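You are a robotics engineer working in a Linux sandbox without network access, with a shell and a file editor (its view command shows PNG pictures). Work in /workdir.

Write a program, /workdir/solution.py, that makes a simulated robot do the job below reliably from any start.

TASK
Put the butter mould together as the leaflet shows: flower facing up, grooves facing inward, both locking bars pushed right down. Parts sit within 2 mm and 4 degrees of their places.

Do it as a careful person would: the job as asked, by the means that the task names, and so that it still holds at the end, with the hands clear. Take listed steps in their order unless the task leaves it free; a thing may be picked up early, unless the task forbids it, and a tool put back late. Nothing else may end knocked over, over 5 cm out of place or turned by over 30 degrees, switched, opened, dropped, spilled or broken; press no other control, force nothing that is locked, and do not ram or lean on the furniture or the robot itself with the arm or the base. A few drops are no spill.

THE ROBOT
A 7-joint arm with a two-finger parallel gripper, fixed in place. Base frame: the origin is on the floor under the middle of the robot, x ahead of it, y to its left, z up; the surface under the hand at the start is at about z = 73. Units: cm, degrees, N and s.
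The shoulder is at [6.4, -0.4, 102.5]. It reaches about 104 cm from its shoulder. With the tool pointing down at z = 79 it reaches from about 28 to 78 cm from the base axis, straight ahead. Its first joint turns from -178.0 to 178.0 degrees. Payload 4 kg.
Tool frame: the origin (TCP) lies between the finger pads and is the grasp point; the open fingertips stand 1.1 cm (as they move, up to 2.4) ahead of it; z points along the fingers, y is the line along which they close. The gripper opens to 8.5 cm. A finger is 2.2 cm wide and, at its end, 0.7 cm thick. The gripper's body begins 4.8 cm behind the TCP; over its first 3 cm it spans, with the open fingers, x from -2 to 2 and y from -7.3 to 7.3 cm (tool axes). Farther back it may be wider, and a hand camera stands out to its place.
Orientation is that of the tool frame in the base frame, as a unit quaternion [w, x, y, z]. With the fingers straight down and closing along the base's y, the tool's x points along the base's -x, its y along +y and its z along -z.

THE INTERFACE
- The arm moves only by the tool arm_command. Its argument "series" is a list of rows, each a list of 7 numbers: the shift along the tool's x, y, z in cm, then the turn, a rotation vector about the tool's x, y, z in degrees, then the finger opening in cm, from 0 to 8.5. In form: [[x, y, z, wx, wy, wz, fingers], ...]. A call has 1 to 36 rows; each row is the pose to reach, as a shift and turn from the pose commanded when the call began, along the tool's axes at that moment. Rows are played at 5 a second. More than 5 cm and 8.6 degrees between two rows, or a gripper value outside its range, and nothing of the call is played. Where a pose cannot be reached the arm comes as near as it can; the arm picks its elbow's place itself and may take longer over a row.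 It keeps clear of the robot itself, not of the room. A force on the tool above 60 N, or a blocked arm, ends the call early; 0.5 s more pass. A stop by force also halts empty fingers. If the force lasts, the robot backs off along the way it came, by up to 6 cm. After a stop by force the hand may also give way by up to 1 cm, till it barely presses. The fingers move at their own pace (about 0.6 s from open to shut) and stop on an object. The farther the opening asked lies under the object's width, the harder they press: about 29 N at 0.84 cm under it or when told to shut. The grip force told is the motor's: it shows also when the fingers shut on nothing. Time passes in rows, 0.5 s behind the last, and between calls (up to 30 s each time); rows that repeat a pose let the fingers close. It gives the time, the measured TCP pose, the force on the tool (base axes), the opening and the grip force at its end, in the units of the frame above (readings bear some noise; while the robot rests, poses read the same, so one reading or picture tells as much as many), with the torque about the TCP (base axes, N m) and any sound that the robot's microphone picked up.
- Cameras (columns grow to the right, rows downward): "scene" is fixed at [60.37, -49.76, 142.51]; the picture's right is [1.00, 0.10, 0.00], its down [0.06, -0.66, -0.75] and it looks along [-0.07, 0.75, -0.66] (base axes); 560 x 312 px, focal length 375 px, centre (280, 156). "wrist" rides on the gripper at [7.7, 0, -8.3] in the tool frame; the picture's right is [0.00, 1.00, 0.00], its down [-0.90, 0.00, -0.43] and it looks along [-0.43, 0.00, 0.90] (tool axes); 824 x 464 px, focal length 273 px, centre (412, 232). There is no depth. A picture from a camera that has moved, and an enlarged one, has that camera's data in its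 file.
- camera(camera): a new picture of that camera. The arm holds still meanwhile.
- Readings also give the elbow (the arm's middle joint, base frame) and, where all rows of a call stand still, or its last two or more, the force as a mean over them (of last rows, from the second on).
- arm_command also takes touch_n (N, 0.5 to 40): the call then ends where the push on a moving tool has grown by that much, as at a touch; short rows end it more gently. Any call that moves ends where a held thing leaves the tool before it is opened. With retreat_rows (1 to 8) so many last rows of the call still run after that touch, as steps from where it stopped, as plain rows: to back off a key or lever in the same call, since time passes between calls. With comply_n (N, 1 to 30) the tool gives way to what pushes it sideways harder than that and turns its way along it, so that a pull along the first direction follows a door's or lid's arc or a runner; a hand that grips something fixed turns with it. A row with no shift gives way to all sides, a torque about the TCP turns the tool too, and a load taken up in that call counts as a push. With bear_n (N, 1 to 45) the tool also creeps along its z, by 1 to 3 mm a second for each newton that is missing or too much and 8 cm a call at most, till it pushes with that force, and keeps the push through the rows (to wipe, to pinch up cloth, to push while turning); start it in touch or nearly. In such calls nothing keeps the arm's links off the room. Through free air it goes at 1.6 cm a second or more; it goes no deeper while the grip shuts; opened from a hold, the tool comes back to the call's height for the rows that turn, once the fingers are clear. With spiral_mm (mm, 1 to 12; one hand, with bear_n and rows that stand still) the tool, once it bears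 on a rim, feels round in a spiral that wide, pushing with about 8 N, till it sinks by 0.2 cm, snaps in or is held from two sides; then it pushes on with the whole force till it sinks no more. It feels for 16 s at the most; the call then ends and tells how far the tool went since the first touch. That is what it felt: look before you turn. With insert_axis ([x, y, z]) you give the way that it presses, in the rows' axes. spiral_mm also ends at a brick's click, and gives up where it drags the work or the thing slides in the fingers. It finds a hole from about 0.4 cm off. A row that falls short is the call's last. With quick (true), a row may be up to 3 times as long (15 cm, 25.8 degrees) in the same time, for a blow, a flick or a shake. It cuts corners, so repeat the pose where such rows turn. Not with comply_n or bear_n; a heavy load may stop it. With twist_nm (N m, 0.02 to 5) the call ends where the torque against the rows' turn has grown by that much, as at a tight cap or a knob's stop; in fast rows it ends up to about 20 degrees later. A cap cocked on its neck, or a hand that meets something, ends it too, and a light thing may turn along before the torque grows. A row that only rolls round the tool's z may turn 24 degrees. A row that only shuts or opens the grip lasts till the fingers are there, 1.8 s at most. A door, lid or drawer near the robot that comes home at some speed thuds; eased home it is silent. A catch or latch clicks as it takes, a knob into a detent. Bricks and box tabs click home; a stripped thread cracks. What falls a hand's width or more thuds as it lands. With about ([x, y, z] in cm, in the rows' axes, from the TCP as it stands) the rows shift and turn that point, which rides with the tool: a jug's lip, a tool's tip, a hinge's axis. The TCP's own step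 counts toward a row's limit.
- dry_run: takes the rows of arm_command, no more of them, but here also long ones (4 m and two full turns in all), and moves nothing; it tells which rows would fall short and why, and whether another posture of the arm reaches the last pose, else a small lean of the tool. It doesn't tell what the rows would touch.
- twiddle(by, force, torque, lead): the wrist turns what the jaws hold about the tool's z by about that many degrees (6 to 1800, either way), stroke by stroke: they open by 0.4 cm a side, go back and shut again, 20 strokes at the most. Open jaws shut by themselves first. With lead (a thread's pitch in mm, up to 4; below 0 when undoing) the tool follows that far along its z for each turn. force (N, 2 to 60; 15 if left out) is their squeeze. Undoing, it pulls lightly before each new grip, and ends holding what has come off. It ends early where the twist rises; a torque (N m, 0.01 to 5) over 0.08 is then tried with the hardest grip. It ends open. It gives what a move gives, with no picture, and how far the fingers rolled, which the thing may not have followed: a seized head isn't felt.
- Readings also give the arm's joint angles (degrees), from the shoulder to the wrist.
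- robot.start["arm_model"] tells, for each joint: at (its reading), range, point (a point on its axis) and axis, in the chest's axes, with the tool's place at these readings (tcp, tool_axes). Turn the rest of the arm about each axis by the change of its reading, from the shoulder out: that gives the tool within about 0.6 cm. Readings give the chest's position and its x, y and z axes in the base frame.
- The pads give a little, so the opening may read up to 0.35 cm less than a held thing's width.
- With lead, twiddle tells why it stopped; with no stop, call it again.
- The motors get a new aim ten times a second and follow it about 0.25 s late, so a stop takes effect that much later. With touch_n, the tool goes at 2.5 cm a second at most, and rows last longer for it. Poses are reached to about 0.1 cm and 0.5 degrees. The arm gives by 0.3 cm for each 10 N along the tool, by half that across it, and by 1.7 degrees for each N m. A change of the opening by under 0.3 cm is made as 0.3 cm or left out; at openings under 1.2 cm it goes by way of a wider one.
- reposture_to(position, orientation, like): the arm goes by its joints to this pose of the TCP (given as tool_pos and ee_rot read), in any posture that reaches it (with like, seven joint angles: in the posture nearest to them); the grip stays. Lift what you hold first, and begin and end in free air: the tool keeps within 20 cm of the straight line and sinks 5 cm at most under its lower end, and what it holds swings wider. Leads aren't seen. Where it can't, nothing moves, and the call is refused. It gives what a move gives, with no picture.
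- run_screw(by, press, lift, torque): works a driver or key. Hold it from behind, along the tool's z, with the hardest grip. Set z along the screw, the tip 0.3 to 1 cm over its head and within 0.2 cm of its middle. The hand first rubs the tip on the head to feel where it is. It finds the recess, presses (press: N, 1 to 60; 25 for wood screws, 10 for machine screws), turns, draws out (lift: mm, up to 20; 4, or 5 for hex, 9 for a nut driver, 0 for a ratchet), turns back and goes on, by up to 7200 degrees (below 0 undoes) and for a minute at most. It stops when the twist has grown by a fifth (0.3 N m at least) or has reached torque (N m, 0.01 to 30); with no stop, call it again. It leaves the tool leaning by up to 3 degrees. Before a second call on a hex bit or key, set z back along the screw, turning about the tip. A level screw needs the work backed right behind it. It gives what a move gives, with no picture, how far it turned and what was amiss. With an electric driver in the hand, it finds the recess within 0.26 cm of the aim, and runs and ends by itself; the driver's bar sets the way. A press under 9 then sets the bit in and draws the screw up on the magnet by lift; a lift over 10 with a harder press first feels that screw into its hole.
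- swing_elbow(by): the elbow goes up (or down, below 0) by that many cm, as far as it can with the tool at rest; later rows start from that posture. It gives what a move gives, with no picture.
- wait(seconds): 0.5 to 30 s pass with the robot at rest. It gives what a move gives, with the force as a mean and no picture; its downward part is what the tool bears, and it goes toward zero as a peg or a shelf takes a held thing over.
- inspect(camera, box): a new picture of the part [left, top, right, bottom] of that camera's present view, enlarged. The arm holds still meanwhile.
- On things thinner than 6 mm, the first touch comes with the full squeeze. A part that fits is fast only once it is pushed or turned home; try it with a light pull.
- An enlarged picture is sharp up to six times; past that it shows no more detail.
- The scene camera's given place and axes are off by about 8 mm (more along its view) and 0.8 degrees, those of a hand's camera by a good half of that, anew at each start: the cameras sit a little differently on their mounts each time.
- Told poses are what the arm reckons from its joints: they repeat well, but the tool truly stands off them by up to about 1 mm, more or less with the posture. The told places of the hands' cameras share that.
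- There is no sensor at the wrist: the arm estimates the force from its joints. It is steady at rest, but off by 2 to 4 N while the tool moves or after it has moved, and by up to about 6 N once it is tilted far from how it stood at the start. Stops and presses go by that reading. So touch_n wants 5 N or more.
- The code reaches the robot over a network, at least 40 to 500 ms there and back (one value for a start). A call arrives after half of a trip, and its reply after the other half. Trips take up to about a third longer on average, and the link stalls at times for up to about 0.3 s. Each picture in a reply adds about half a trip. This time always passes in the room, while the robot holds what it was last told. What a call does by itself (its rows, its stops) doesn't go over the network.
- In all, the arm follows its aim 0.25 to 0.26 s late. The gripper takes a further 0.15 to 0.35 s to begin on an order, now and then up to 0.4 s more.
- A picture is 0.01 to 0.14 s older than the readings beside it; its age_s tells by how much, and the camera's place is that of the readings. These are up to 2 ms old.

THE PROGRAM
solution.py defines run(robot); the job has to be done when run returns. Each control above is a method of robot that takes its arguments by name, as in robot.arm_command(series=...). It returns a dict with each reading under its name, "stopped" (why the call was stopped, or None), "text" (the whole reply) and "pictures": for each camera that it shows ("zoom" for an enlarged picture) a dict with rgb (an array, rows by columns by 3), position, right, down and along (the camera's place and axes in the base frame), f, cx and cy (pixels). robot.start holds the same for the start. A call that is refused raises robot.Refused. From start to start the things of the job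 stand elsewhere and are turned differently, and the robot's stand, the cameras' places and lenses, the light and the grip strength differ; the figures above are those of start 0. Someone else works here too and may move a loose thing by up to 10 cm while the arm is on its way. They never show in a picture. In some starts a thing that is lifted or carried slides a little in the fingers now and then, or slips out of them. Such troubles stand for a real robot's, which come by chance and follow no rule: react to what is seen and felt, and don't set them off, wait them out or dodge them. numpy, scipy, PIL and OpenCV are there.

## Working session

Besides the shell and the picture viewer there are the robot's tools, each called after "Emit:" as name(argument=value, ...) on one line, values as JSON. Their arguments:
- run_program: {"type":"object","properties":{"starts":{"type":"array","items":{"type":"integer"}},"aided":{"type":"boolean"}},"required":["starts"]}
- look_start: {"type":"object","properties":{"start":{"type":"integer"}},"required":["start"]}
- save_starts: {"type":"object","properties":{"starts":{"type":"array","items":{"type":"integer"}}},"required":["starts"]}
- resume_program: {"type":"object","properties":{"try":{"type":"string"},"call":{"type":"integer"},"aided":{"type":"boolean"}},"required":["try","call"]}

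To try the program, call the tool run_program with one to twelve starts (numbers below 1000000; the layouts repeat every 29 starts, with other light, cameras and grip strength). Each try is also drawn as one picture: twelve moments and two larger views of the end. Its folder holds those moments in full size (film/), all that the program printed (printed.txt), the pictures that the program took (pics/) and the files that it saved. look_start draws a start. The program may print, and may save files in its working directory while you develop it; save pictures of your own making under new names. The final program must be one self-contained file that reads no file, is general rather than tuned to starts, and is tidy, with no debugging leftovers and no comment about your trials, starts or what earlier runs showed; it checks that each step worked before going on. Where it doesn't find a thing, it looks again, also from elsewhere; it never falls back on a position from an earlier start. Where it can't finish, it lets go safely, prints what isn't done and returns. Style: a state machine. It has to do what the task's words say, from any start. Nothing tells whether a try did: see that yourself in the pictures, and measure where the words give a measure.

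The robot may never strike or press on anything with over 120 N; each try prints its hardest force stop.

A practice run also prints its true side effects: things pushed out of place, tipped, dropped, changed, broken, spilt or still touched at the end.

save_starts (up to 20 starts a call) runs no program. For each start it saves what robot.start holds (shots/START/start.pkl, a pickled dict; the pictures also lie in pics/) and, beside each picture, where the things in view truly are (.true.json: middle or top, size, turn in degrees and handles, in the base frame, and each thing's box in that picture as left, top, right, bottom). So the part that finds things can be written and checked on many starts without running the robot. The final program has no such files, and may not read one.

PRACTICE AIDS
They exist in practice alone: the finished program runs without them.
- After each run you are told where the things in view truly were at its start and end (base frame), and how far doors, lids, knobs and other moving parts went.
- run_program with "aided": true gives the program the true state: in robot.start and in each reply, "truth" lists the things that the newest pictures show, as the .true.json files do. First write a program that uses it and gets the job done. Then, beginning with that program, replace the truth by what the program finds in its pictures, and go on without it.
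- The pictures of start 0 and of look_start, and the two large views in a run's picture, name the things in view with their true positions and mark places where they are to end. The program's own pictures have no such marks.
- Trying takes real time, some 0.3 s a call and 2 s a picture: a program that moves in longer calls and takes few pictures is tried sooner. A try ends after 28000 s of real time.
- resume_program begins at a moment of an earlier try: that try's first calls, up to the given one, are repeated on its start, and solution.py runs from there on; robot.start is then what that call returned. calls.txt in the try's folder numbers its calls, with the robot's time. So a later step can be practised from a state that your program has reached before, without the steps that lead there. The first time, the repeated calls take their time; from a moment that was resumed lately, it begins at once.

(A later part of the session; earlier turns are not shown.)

View /workdir/dev/a.png

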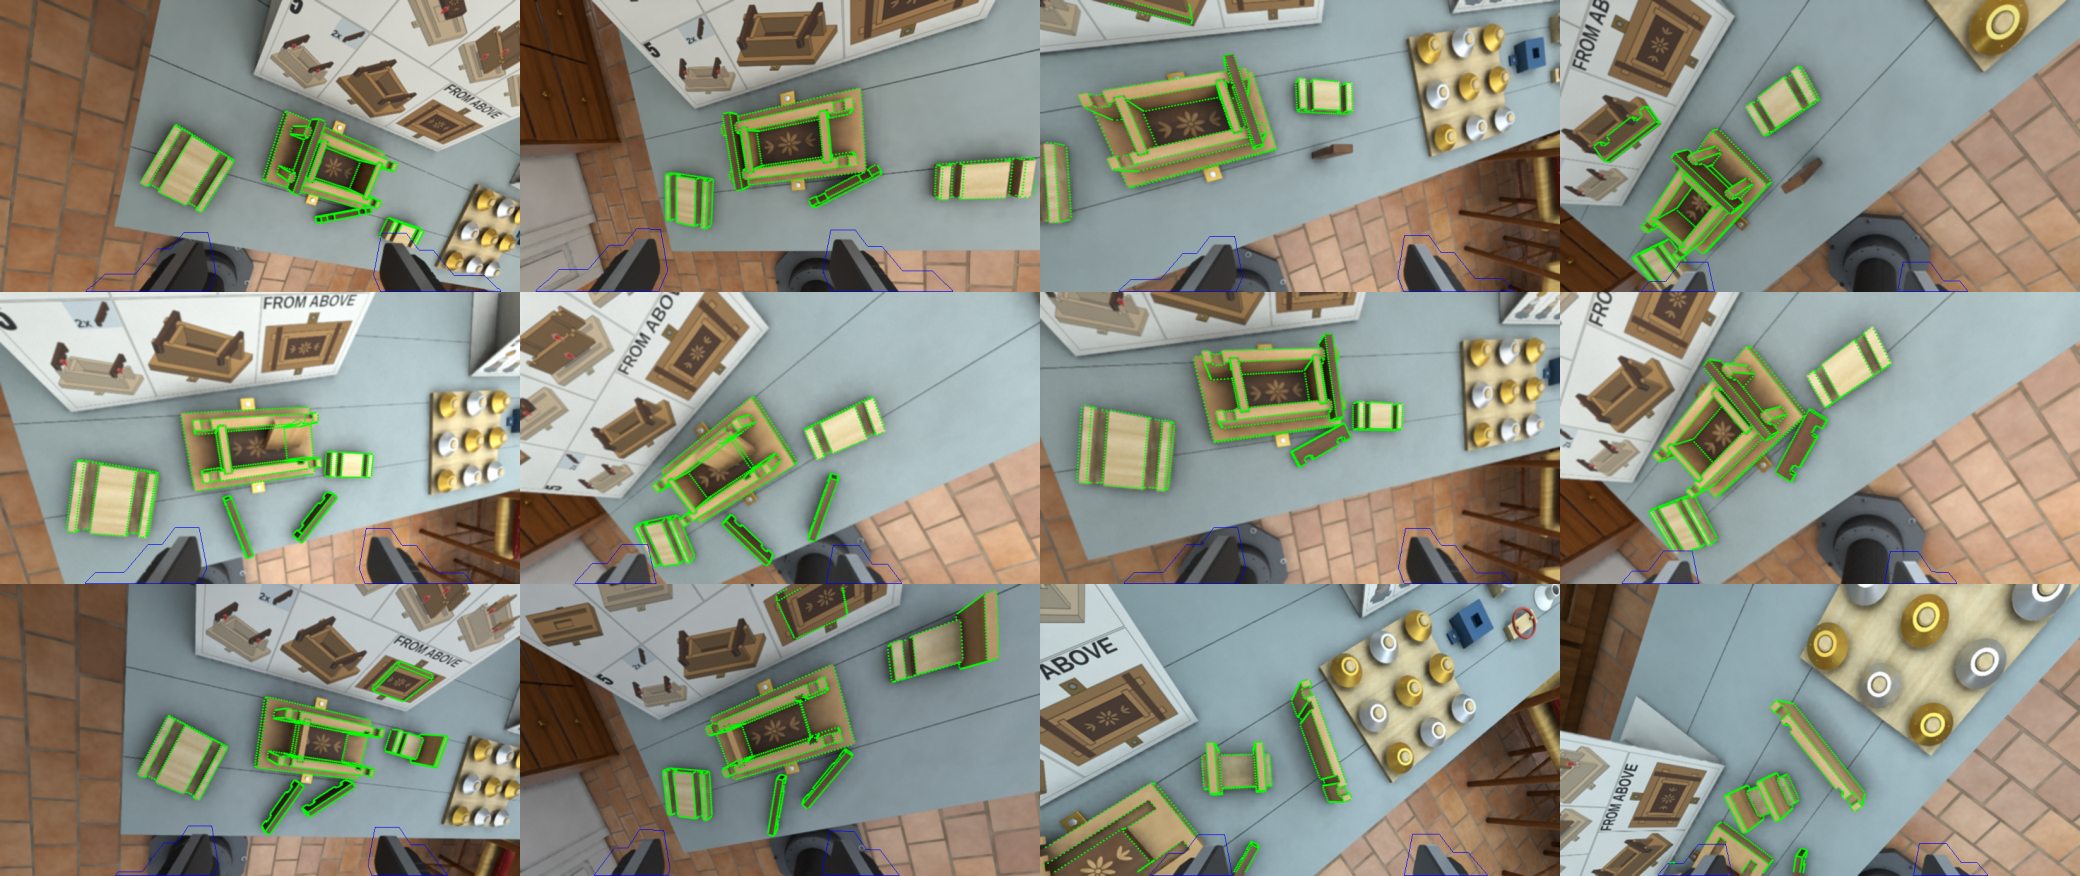

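```bash
cd /workdir && wc -l src/* && cat dev/build.sh && cat src/1_geometry.py src/2_vision.py
```

```text
  255 src/1_geometry.py
  386 src/2_vision.py
  207 src/3_arm.py
  251 src/4_table.py
  248 src/5_plan.py
  359 src/6_job.py
 1706 total
cd /workdir; cat src/*.py "$@" > solution.py; python -c "import ast;ast.parse(open('solution.py').read())"
import itertools
from dataclasses import dataclass, replace
from enum import Enum, auto
from functools import lru_cache

import cv2
import numpy as np
from scipy.spatial import cKDTree
from scipy.spatial.transform import Rotation

# ----------------------------------------------------------------------------
# Poses: 4 x 4 matrices, in cm and degrees
# ----------------------------------------------------------------------------


def pose(shift=(0, 0, 0), turn=(0, 0, 0)):
    """The pose with this shift and this rotation vector."""
    result = np.eye(4)
    result[:3, 3] = shift
    result[:3, :3] = Rotation.from_rotvec(np.array(turn, float), degrees=True).as_matrix()
    return result


def as_vector(p):
    """Shift and rotation vector of a pose, as six numbers."""
    return np.r_[p[:3, 3], Rotation.from_matrix(p[:3, :3]).as_rotvec(degrees=True)]


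def inverse(p):
    result = np.eye(4)
    result[:3, :3] = p[:3, :3].T
    result[:3, 3] = -p[:3, :3].T @ p[:3, 3]
    return result


def between(a, b):
    """The step from pose a to pose b, in a's axes, as six numbers."""
    return as_vector(inverse(a) @ b)


def apply(p, points):
    return np.asarray(points, float) @ p[:3, :3].T + p[:3, 3]


def raised(p, height):
    return pose((0, 0, height)) @ p


def bearing(vector):
    return np.degrees(np.arctan2(vector[1], vector[0]))


def turn_onto(a, b):
    """The shortest rotation vector that takes direction a to direction b."""
    axis = np.cross(a, b)
    return axis / (norm(axis) + 1e-12) * np.degrees(np.arctan2(norm(axis), np.dot(a, b)))


def wrap(angle):
    return (angle + 180) % 360 - 180


def norm(vectors):
    return np.linalg.norm(vectors, axis=-1)


def ramp(value, low, high):
    """0 at low, 1 at high and linear in between."""
    return np.clip((value - low) / (high - low), 0, 1)


# ----------------------------------------------------------------------------
# Shapes: x is along a part, y across it (the way the fingers close), z is up
# ----------------------------------------------------------------------------


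def box(length, width, bottom, top, x=0.0, y=0.0):
    return np.array([[x - length / 2, y - width / 2, bottom], [x + length / 2, y + width / 2, top]])


def corners(b):
    return np.array(list(itertools.product(*b.T)))


def box_skin(b, step):
    """Points all over a box's surface."""
    axes = [np.linspace(lo, hi, int(np.ceil((hi - lo) / step)) + 1) for lo, hi in b.T]
    points = np.stack(np.meshgrid(*axes, indexing="ij"), -1).reshape(-1, 3)
    return points[(np.isclose(points, b[0]) | np.isclose(points, b[1])).any(1)]


def box_distance(points, b):
    """Distance of points from a box; negative inside."""
    outside = np.maximum(b[0] - points, points - b[1])
    return norm(np.maximum(outside, 0)) + np.minimum(outside.max(-1), 0)


def pierced(points, eye, boxes):
    """Which of the lines from the points to the eye pass through one of the boxes."""
    ray = (eye - points + 1e-9)[:, None]
    a = (boxes[:, 0] + 0.015 - points[:, None]) / ray
    b = (boxes[:, 1] - 0.015 - points[:, None]) / ray
    enter, leave = np.minimum(a, b).max(-1), np.maximum(a, b).min(-1)
    return ((leave > enter) & (leave > 0) & (enter < 1)).any(1)


class Shape:
    """Solid boxes less cut boxes, with points along its outer edges and on its faces.

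    Annexes are boxes that the hand keeps clear of, but that are not looked for in pictures.
    """

    def __init__(self, name, solids, cuts=(), annexes=(), tone="light", bevel=0.12, step=0.4):
        self.name, self.tone, self.bevel, self.step = name, tone, bevel, step
        self.solids, self.bulk = np.array(solids), list(solids) + list(annexes)
        self.bounds = np.array([self.solids[:, 0].min(0), self.solids[:, 1].max(0)])
        self.centre = self.bounds.mean(0)
        self.size = self.bounds[1] - self.bounds[0]
        every = np.array(list(solids) + list(cuts))
        grid = [np.unique(every[:, :, axis].round(5)) for axis in range(3)]
        middles = np.stack(np.meshgrid(*[(g[1:] + g[:-1]) / 2 for g in grid], indexing="ij"), -1)
        filled = np.zeros(middles.shape[:3], bool)
        for i, b in enumerate(every):
            filled[box_distance(middles, b) < 0] = i < len(solids)
        self.cells = np.array([[[grid[a][i[a] + k] for a in range(3)] for k in (0, 1)]
                               for i in np.argwhere(filled)])
        self._sample_edges(grid, np.pad(filled, 1).astype(int))
        self._sample_faces()
        self.skin = np.concatenate([box_skin(b, 2 * step) for b in self.solids])

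    def contains(self, points):
        points = points[..., None, :]
        return ((points >= self.cells[:, 0]) & (points <= self.cells[:, 1])).all(-1).any(-1)

    def _sample_edges(self, grid, filled):
        samples = []
        for a in range(3):
            b, c = (a + 1) % 3, (a + 2) % 3
            cells = filled.transpose(a, b, c)[1:-1]
            for j, k in itertools.product(range(len(grid[b])), range(len(grid[c]))):
                start = 0
                for around, run in itertools.groupby(cells[:, j:j + 2, k:k + 2].tolist()):
                    end, around = start + len(list(run)), np.array(around)
                    low, high, start = grid[a][start], grid[a][end], end
                    if around.sum() != 1:
                        continue
                    normals = np.zeros((2, 3))
                    normals[0, b] = around[0].sum() - around[1].sum()
                    normals[1, c] = around[:, 0].sum() - around[:, 1].sum()
                    count, label = max(1, int((high - low) / self.step)), len(samples)
                    for along in np.linspace(low, high, count + 2)[1:-1]:
                        point = np.roll([along, grid[b][j], grid[c][k]], a)
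                        samples.append((point, np.eye(3)[a], normals, label))
        self.points, self.tangents, self.normals, self.labels = map(np.array, zip(*samples))

    def _sample_faces(self):
        points, normals = [], []
        for cell, axis, side in itertools.product(self.cells, range(3), (0, 1)):
            lines = [np.linspace(lo, hi, int((hi - lo) / (2 * self.step)) + 3)[1:-1] for lo, hi in cell.T]
            lines[axis] = [cell[side, axis]]
            normal = np.eye(3)[axis] * (2 * side - 1)
            face = np.array(list(itertools.product(*lines)))
            if box_distance(face[0] + 0.01 * normal, self.cells.transpose(1, 0, 2)).min() > 0:
                points.append(face)
                normals.append(np.tile(normal, (len(face), 1)))
        self.face_points, self.face_normals = np.concatenate(points), np.concatenate(normals)


BASE_TOP, SLOT_DEPTH, SLOT_Y, TENON = 2.2, 1.0, 3.5, 0.6
BOARD_HEIGHT, GROOVE_X, NOTCH_X, NOTCH_DEPTH = 7.2, 5.46, 7.39, 1.0
REST_FLOOR, REST_Y = 0.8, 3.0
SIDES = (-1, 1)

BASE = Shape("base", [box(21.2, 12, 0, BASE_TOP)],
             [box(18.08, 1.48, BASE_TOP - SLOT_DEPTH, BASE_TOP, y=s * SLOT_Y) for s in SIDES]
             + [box(6.08, 3.08, BASE_TOP - 0.8, BASE_TOP)],
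             [box(2.2, 2.2, 0, 0.8, y=s * 7.1) for s in SIDES], step=0.5)
FLOWER = Shape("flower block", [box(9.8, 5.5, TENON, 2.2), box(6, 3, 0, TENON)], tone="dark")
LONG = Shape("long board", [box(17.95, 1.4, 0, BOARD_HEIGHT)],
             [box(1.08, 0.5, 0, BOARD_HEIGHT, x=s * GROOVE_X, y=0.45) for s in SIDES]
             + [box(1.28, 1.4, BOARD_HEIGHT - NOTCH_DEPTH, BOARD_HEIGHT, x=s * NOTCH_X) for s in SIDES])
SHORT = Shape("end board", [box(6.5, 1.0, 0, 6.2)], step=0.3)
BAR = Shape("locking bar", [box(11.2, 1.2, 0, 3)],
            [box(1.48, 1.2, 0, NOTCH_DEPTH, x=s * SLOT_Y) for s in SIDES], tone="dark", step=0.3)
LONG_REST = Shape("rest", [box(10, 9.6, 0, 2.4)], [box(10, 1.56, REST_FLOOR, 2.4, y=s * REST_Y) for s in SIDES])
SHORT_REST = Shape("rest", [box(4.8, 9.5, 0, 2.4)], [box(4.8, 1.16, REST_FLOOR, 2.4, y=s * REST_Y) for s in SIDES])
LEAFLET = Shape("leaflet", [box(42, 0.3, 0.5, 30.5)], annexes=[box(42, 6, 0.5, 28, y=3)],
                tone="any", bevel=0, step=1.2)
LEAFLET_LEAN = 30


class Body:
    """A shape at a pose in the room."""

    def __init__(self, shape, where):
        self.shape, self.pose = shape, where

    @property
    def centre(self):
        return apply(self.pose, self.shape.centre)

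    @property
    def corners(self):
        return apply(self.pose, corners(self.shape.bounds))

    @property
    def skin(self):
        return apply(self.pose, self.shape.skin)

    def distance(self, points):
        local = apply(inverse(self.pose), points)
        return np.min([box_distance(local, b) for b in self.shape.bulk], axis=0)

    def overlaps(self, other):
        """Whether the two would have to share the same room."""
        return any(b.shape.contains(apply(inverse(b.pose) @ a.pose, a.shape.face_points - 0.3 * a.shape.face_normals))
                   .mean() > 0.04 for a, b in ((self, other), (other, self)))

    def hides(self, points, eye):
        to_local = inverse(self.pose)
        points, eye = apply(to_local, points), apply(to_local, eye)
        hidden = pierced(points, eye, self.shape.bounds[None])
        hidden[hidden] = pierced(points[hidden], eye, self.shape.cells)
        return hidden


def fingertip(gap):
    """How far the fingertips stand ahead of the TCP; they swing forward as they shut."""
    return np.sqrt(5.75 ** 2 - (gap / 2 - 0.57) ** 2) - 3.3


def finger_boxes(gap):
    """Pads, knuckles and links of both fingers, in the tool frame; the pads come first."""
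    tip, inner = fingertip(gap), gap / 2
    pieces = [(1.1, inner, inner + 0.8, tip - 3.75, tip),
              (1.1, inner + 0.7, inner + 1.4, tip - 3.75, tip - 1.3),
              (1.4, inner + 0.1, inner + 2.2, tip - 5.2, tip - 3.75),
              (1.4, inner + 1.0, inner + 3.2, tip - 5.9, tip - 4.4),
              (2.0, min(inner, 0.7), inner + 1.5, -7.8, tip - 4.6 if gap < 3.5 else -4.8),
              (2.0, inner, inner + 1.5, -7.8, tip - 3.8),
              (1.4, 3.0, max(6.3, inner + 3.2), -9.5, tip - 5.6)]
    return np.array([box(2 * half, high - low, back, front, y=side * (low + high) / 2)
                     for half, low, high, back, front in pieces for side in SIDES])


HAND_BOXES = np.array([box(4, 8.6, -8.5, -6.2), box(8, 8.6, -15, -8.3), box(9.4, 9.4, -36, -14),
                       box(4.4, 3.2, -11.8, -7.3, x=8.3), box(5, 9.4, -19, -13.5, x=6),
                       box(2.6, 4.4, -14.5, -8.8, x=-4.9)])
HAND_SKIN = np.concatenate([box_skin(b, 1.5) for b in HAND_BOXES])


@lru_cache(maxsize=None)
def hand_skin(gap, pads=True):
    """Points all over the hand, in the tool frame."""
    return np.concatenate([box_skin(b, 0.8) for b in finger_boxes(gap)[0 if pads else 4:]] + [HAND_SKIN])


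# ----------------------------------------------------------------------------
# Vision: the shapes' edges are fitted to the pictures
# ----------------------------------------------------------------------------


def camera_pose(picture):
    result = pose(picture["position"])
    axes = np.c_[picture["right"], picture["down"], picture["along"]]
    result[:3, :3] = Rotation.from_matrix(axes).as_matrix()
    return result


class Camera:
    """One camera: its told place on what carries it, the error of that place, and its colour cast."""

    def __init__(self, name, picture, carrier=np.eye(4)):
        self.name, self.picture = name, picture
        self.mount, self.error = inverse(carrier) @ camera_pose(picture), np.eye(4)
        self.cast = np.array([-0.09, -0.01])

    def window(self, points, carrier):
        """The part of the picture that shows these points; without points, all of it."""
        size = np.array(self.picture["rgb"].shape[1::-1])
        if points is None:
            return [0, 0, *size.tolist()]
        local = apply(inverse(carrier @ self.mount @ self.error), points)
        pixels = local[:, :2] / np.maximum(local[:, 2:], 1) * self.picture["f"]
        pixels += [self.picture["cx"], self.picture["cy"]]
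        low = np.clip(pixels.min(0) - size / 80, 0, size - size / 6)
        high = np.clip(pixels.max(0) + size / 80, low + size / 6, size)
        return [int(v) for v in (*low, *high)]


class View:
    """One picture. Its drift is the small error of the camera's pose at that moment."""

    def __init__(self, picture, camera):
        self.camera, self.told, self.drift = camera, camera_pose(picture), np.eye(4)
        self.f, self.middle = picture["f"], np.array([picture["cx"], picture["cy"]]) - 0.5
        self.image = cv2.GaussianBlur(np.log(picture["rgb"].astype(np.float32) + 20), (0, 0), 0.8)
        self.size = np.array(self.image.shape[1::-1])
        self.clear = np.ones(self.image.shape[:2], np.float32)
        self.table_level = None

    @property
    def pose(self):
        return self.told @ self.camera.error @ self.drift

    @property
    def tool(self):
        """The tool's true pose when the hand camera took this view."""
        return self.pose @ inverse(self.camera.mount @ self.camera.error)

    def mask(self, pieces):
        """Leaves out what these convex pieces of the robot cover; each is given by points."""
        mask = np.zeros(self.image.shape[:2], np.uint8)
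        for points in pieces:
            pixels, depth = self.project(points)
            if (depth > 0.5).sum() > 2:
                cv2.fillConvexPoly(mask, cv2.convexHull(pixels[depth > 0.5].astype(np.int32)), 1)
        self.clear = 1 - cv2.dilate(mask, np.ones((5, 5), np.uint8)).astype(np.float32)

    def mask_fingers(self, gap):
        boxes = [*finger_boxes(gap), HAND_BOXES[0] + [[0, 0, 0], [0.6, 0, 0]]]
        self.mask(apply(self.tool, box_skin(b + [[-0.12], [0.12]], 2.0)) for b in boxes)

    def project(self, points):
        local = apply(inverse(self.pose), points)
        return local[..., :2] / np.maximum(local[..., 2:], 0.1) * self.f + self.middle, local[..., 2]

    def at_heights(self, pixel, heights):
        """The points at these heights that lie behind the pixel."""
        eye, ray = self.pose[:3, 3], self.pose[:3, :3] @ np.r_[(pixel - self.middle) / self.f, 1]
        return eye + np.outer(np.subtract(heights, eye[2]) / min(ray[2], -0.1), ray)

    @staticmethod
    def read(image, pixels, method=cv2.INTER_LINEAR):
        """The image's values at these pixels; zero outside it."""
        if pixels.size == 0:
            return np.zeros(pixels.shape[:-1] + image.shape[2:])
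        where = np.clip(pixels, -9, 9999).astype(np.float32).reshape(len(pixels), -1, 2)
        return cv2.remap(image, where, None, method).reshape(pixels.shape[:-1] + image.shape[2:])

    def in_frame(self, pixels, depth):
        inside = ((pixels > 5) & (pixels < self.size - 6)).all(-1) & (depth > 2)
        return inside & (self.read(self.clear, pixels) > 0.99)
< truncated lines 353-400 >
...   scale = norm(along) + 1e-9
    return pixels, depth, along[..., ::-1] * [1, -1] / scale[..., None], scale


def edge_response(view, field, points, tangents):
    """How far the picture has an edge at each of these points, running along its tangent."""
    pixels, _, normals, _ = screen_normals(view, points, tangents)
    return (view.read(field, pixels) * doubled(normals)).sum(-1)


def find_edges(view, pixels, normals, radius):
    """Offset (pixels) and strength of the likeliest edge along each normal, within about the radius."""
    offsets = np.arange(-1, 1.001, 1 / 32)[None] * np.maximum(2 * radius + 1.5, 8)[:, None]
    spacing = offsets[:, 1] - offsets[:, 0]
    line = pixels[:, None] + offsets[..., None] * normals[:, None]
    along = (normals[:, ::-1] * [1, -1])[:, None]
    profile = sum(view.read(view.image, line + k * along, cv2.INTER_CUBIC) for k in (-2, 0, 2)) / 3
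    slope = norm(np.gradient(profile, axis=1)) / spacing[:, None]
    peaks = (slope >= np.roll(slope, 1, 1)) & (slope > np.roll(slope, -1, 1)) & (slope > 0.012)
    peaks &= (abs(offsets) < 2 * radius[:, None]) & (view.read(view.clear, line) > 0.99)
    merit = peaks * slope ** 0.7 * np.exp(-0.5 * (offsets / radius[:, None]) ** 2)
    rows, best = np.arange(len(pixels)), 1 + merit[:, 1:-1].argmax(1)
    before, peak, after = (slope[rows, best + k] for k in (-1, 0, 1))
    fraction = np.clip(0.5 * (before - after) / (before - 2 * peak + after - 1e-9), -1, 1)
    return offsets[rows, best] + fraction * spacing, peak * (merit[rows, best] > 0)


def match_edges(view, bodies, others, radius):
    """For each body, its edge points that stand alone in the view, and where the picture has them."""
    eye, parts = view.pose[:3, 3], []
    for i, body in enumerate(bodies):
        shape = body.shape
        seen = view.shows(apply(body.pose, shape.points), list(bodies) + list(others))
        local = rounded_edges(body, eye)[seen]
        pixels, depth, normals, scale = screen_normals(
            view, apply(body.pose, local), shape.tangents[seen] @ body.pose[:3, :3].T)
        parts.append((np.full(len(local), i), shape.labels[seen] + 10000 * i, local,
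                      pixels, depth, normals, scale * shape.step))
    owner, label, local, pixels, depth, normals, spacing = map(np.concatenate, zip(*parts))
    if len(pixels) < 8:
        return []
    near = cKDTree(pixels).query(pixels, 7)[1]
    apart = pixels[near] - pixels[:, None]
    crowded = ((label[near] != label[:, None]) & (abs((normals[near] * normals[:, None]).sum(-1)) > 0.9)
               & (abs((apart * normals[:, None]).sum(-1)) < 2.2) & (norm(apart) < spacing[:, None] + 2))
    usable = ~crowded.any(1) & (spacing > 0.8)
    offset, strength = find_edges(view, pixels, normals, np.clip(radius * view.f / depth, 1.0, 24))
    matches = []
    for i, body in enumerate(bodies):
        own = usable & (owner == i)
        if own.any():
            matches.append((body, local[own], pixels[own] + offset[own, None] * normals[own],
                            normals[own], offset[own], strength[own], view.f / depth[own]))
    return matches


def fit(views, free, fixed=(), others=(), radii=(0.3, 0.2, 0.12, 0.08), drift=None, calibrate=False):
    """Adjusts poses until the model's edges lie on those in the views.

    free maps bodies to the expected size of their six pose errors. Fixed bodies are matched but stay
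    where they are; others only hide things. With drift (six sizes again) each view's pose is adjusted
    too, and with calibrate the hand camera's mounting error.
    """
    unknowns = [(body, "pose", body.pose, spread) for body, spread in free.items()]
    if drift is not None:
        unknowns += [(view, "drift", np.eye(4), drift) for view in views]
    if calibrate:
        unknowns.append((views[0].camera, "error", np.eye(4), [0.5] * 3 + [0.6] * 3))
    slots = {u[0]: slice(6 * i, 6 * i + 6) for i, u in enumerate(unknowns)}
    stiffness = 1 / np.concatenate([u[3] for u in unknowns]) ** 2
    for radius in radii:
        blocks = []
        for view in views:
            to_camera = inverse(view.pose)
            for body, local, _, normals, offset, strength, scale in match_edges(
                    view, list(free) + list(fixed), others, radius):
                placed = to_camera @ body.pose
                point = apply(placed, local)
                pull = np.c_[normals, -(normals * point[:, :2]).sum(1) / point[:, 2]] * scale[:, None]
                rows = np.zeros((len(local), len(stiffness)))
                if body in slots:
                    own = pull @ placed[:3, :3]
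                    rows[:, slots[body]] = np.c_[own, np.radians(np.cross(local, own))]
                for thing in (view, view.camera):
                    if thing in slots:
                        rows[:, slots[thing]] = -np.c_[pull, np.radians(np.cross(point, pull))]
                weight = strength / (strength + 0.04) / (0.6 + (0.03 * scale) ** 2)
                blocks.append((rows, offset, weight, np.maximum(0.4 * radius * scale, 0.5)))
        if not blocks:
            return
        rows, offset, weight, tolerance = map(np.concatenate, zip(*blocks))
        strayed = np.concatenate([between(prior, getattr(thing, name)) for thing, name, prior, _ in unknowns])
        step = np.zeros(len(stiffness))
        for slack in (3, 2, 1.4, 1, 1):
            robust = weight / (1 + ((rows @ step - offset) / (slack * tolerance)) ** 2)
            step = np.linalg.solve(rows.T @ (rows * robust[:, None]) + np.diag(stiffness),
                                   rows.T @ (robust * offset) - stiffness * strayed)
        for thing, name, _, _ in unknowns:
            setattr(thing, name, getattr(thing, name) @ pose(*step[slots[thing]].reshape(2, 3)))


def support(views, body, others=()):
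    """How well the views bear the body out, 0 to 1: its edges must be there, and its colour."""
    edges, tones = [], []
    for view in views:
        for _, _, _, _, offset, strength, scale in match_edges(view, [body], others, 0.1):
            edges.append(ramp(strength, 0.012, 0.04) * ramp(abs(offset) - 0.03 * scale, 1.2, 0.5))
        points = apply(body.pose, body.shape.face_points)
        seen = view.shows(points, [body] + list(others))
        colours = view.read(view.image, view.project(points[seen])[0])
        upward = body.shape.face_normals[seen] @ body.pose[2, :3] > 0.7
        tones.append(np.where(upward, view.tone(colours, body.shape.tone), view.tone(colours, "wood")))
    if sum(map(len, edges)) < 20 or sum(map(len, tones)) < 4:
        return 0.0
    colour = 1 if body.shape.tone == "any" else ramp(np.concatenate(tones).mean(), 0.3, 0.75)
    return float(np.concatenate(edges).mean() * colour)


def search_upright(views, shape, floor, centre, reach, count, others=()):
    """Likeliest poses of a shape that stands on a level floor, by the outline of its top."""
    cell, radius, top = 0.25, norm(shape.size) / 2, shape.bounds[1, 2]
    on_top = shape.points[:, 2] > top - 0.01
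    outline, tangents = shape.points[on_top], shape.tangents[on_top]
    faces = shape.face_points[shape.face_points[:, 2] > top - 0.01]

    half = int(radius / cell) + 2
    line = np.arange(-int(reach / cell) - half, int(reach / cell) + half + 1) * cell
    plane = np.dstack([*np.meshgrid(centre[0] + line, centre[1] + line), np.full([len(line)] * 2, floor + top)])
    total, count_seen = np.zeros(plane.shape, np.float32), np.zeros(plane.shape[:2], np.float32)
    for view in views:
        pixels, depth = view.project(plane)
        seen = view.in_frame(pixels, depth)
        for body in others:
            seen[seen] = ~body.hides(plane[seen], view.pose[:3, 3])
        seen = cv2.erode(seen.astype(np.float32), np.ones((3, 3)))
        shrink = view.f * cell / max(np.median(depth), 10)
        flat = view.read(cv2.GaussianBlur(view.image, (0, 0), max(0.3 * shrink, 0.1)), pixels)
        total += seen[..., None] * np.dstack([edge_field(flat, 0.7), view.tone(flat, shape.tone) - 0.5])
        count_seen += seen
    evidence = total / (count_seen[..., None] + 0.3)

    best = np.full([len(line) - 2 * half] * 2, -9.0, np.float32)
    best_yaw = np.zeros_like(best)
    for yaw in np.arange(0, 180, min(5, 20 / radius)):
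        turn = pose(turn=(0, 0, yaw))
        template = np.zeros((2 * half + 1, 2 * half + 1, 3), np.float32)
        x, y = np.rint(apply(turn, outline)[:, :2] / cell + half).astype(int).T
        np.add.at(template[..., :2], (y, x), -doubled(apply(turn, tangents)) / len(outline))
        x, y = np.rint(apply(turn, faces)[:, :2] / cell + half).astype(int).T
        np.add.at(template[..., 2], (y, x), 0.5 / len(faces))
        score = cv2.matchTemplate(evidence, template, cv2.TM_CCORR)
        best_yaw[score > best] = yaw
        best = np.maximum(best, score)
    peaks = np.argwhere(best == cv2.dilate(best, np.ones((7, 7))))
    peaks = peaks[np.argsort(-best[tuple(peaks.T)])[:count]]
    return [pose((*plane[y + half, x + half, :2], floor), (0, 0, best_yaw[y, x])) for y, x in peaks]


def search_poses(views, shape, poses, others=(), blur=0.15):
    """The one of these similar poses, the first being typical, at which the shape's edges fit the views best."""
    poses, scores = np.array(poses), 0
    typical = Body(shape, poses[0])
    for view in views:
        seen = view.shows(apply(typical.pose, shape.points), [typical] + list(others))
        if not seen.any():
            continue
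        depth = np.median(view.project(apply(typical.pose, shape.points[seen]))[1])
        field = edge_field(view.image, float(np.clip(blur * view.f / depth, 1, 8))) * view.clear[..., None]
        points = np.einsum("pij,nj->pni", poses[:, :3, :3], shape.points[seen]) + poses[:, None, :3, 3]
        tangents = np.einsum("pij,nj->pni", poses[:, :3, :3], shape.tangents[seen])
        scores = scores + edge_response(view, field, points, tangents).sum(1)
    return poses[np.argmax(scores)] if np.ndim(scores) else typical.pose


# A part that has fallen may lie in any way. It is found from straight edges that several views agree on.


def strange_lines(view, bodies, count):
    """The longest straight edges of wood in the picture that belong to none of the bodies."""
    known = np.ones(view.image.shape[:2], np.uint8)
    for body in bodies:
        points = apply(body.pose, body.shape.points)
        seen = view.shows(points, bodies)
        half = 0.6 * body.shape.step * body.shape.tangents[seen] @ body.pose[:3, :3].T
        pixels = view.project(np.stack([points[seen] - half, points[seen] + half], 1))[0]
        cv2.polylines(known, list(np.rint(pixels).astype(np.int32)), False, 0, 7)
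    found = [cv2.createLineSegmentDetector().detect(np.uint8((view.image[..., c] - 2.9) * 93))[0] for c in (0, 2)]
    lines = np.concatenate([np.zeros((0, 1, 4))] + [f for f in found if f is not None]).reshape(-1, 2, 2)
    chosen = []
    for a, b in lines[np.argsort(-norm(lines[:, 1] - lines[:, 0]))]:
        pixels, aside = np.linspace(a, b, 12), 3 * (b - a)[::-1] * [1, -1] / norm(b - a)
        wood = max(view.tone(view.read(view.image, pixels + s * aside), "wood").mean() for s in SIDES)
        if len(chosen) < count and wood > 0.5 and view.read(known * view.clear, pixels).mean() > 0.5:
            chosen.append((a, b))
            cv2.line(known, np.rint(a).astype(int), np.rint(b).astype(int), 0, 3)
    return chosen


def strange_edges(views, fields, bodies, floor, longest):
    """Those lines as pairs of points in the room, at the heights where the other views have them too."""
    heights, shares = floor + np.arange(0, 20, 0.25), np.linspace(0.1, 0.9, 6)[:, None]
    edges = []
    for view in views:
        for line in strange_lines(view, bodies, 30):
            a, b = np.broadcast_arrays(view.at_heights(line[0], heights)[None],
                                       view.at_heights(line[1], heights)[:, None])
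            likely = (norm(b - a) > 2) & (norm(b - a) < longest + 0.5)
            if likely.any():
                a, along = a[likely], (b - a)[likely]
                points = a[:, None] + shares * along[:, None]
                score = sum(edge_response(other, field, points, along[:, None]).mean(1)
                            for other, field in zip(views, fields) if other is not view)
                best = score.argmax()
                if min(body.distance(points[best]).max() for body in bodies) > 0.3:
                    edges.append((score[best] * norm(along[best]) ** 0.3, a[best], a[best] + along[best]))
    return [edge[1:] for edge in sorted(edges, key=lambda edge: -edge[0])[:24]]


def search_fallen(views, shape, floor, count, others):
    """Likeliest poses, in any stance, of the shape's main block: it has a corner at an end of a strange edge."""
    fields = [edge_field(view.image, 2.0) * view.clear[..., None] for view in views]
    block = Shape("block", shape.solids[:1], step=shape.size.max() / 9)
    size, poses = block.size, []
    for edge in strange_edges(views, fields, others, floor, size.max()):
        length = norm(edge[1] - edge[0])
        for (a, b), order in itertools.product((edge, edge[::-1]), map(list, itertools.permutations(range(3)))):
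            if 0.3 * size[order[0]] < length < size[order[0]] + 0.5:
                first = Rotation.from_rotvec(turn_onto([1, 0, 0], b - a), degrees=True)
                axes = (first * Rotation.from_euler("x", np.arange(0, 360, 4)[:, None], degrees=True)).as_matrix()
                where = np.tile(np.eye(4), (len(axes), 1, 1))
                where[:, :3, order] = axes * np.linalg.det(np.eye(3)[order])
                where[:, :3, 3] = a + axes @ (size[order] / 2 - [0.05, 0.08, 0.08]) - where[:, :3, :3] @ block.centre
                poses += list(where[(where[:, 2, :3] @ corners(block.bounds).T + where[:, 2, 3:]).min(1) > floor - 0.6])
    if not poses:
        return []
    poses, scores = np.array(poses), 0
    points = np.einsum("pij,nj->pni", poses[:, :3, :3], block.points) + poses[:, None, :3, 3]
    tangents = np.einsum("pij,nj->pni", poses[:, :3, :3], block.tangents)
    middles = poses[:, :3, :3] @ block.centre + poses[:, :3, 3]
    inner = (points[:, ::3] - middles[:, None]) * 0.7 + middles[:, None]
    for view, field in zip(views, fields):
        eyes = np.einsum("pij,pi->pj", poses[:, :3, :3], view.pose[:3, 3] - poses[:, :3, 3])
        facing = (np.einsum("nij,pnj->pni", block.normals, eyes[:, None] - block.points) > 0).any(-1)
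        wood = view.tone(view.read(view.image, view.project(inner)[0]), "wood").mean(1)
        scores = scores + wood * (edge_response(view, field, points, tangents) * facing).sum(1) / facing.sum(1)
    outlines, best = abs(points - middles[:, None]).max(1), []
    while len(best) < count and scores.max() > 0:
        i = scores.argmax()
        best.append(poses[i])
        scores[norm(middles - middles[i]) + norm(outlines - outlines[i]) < 0.8] = 0
    return best
```

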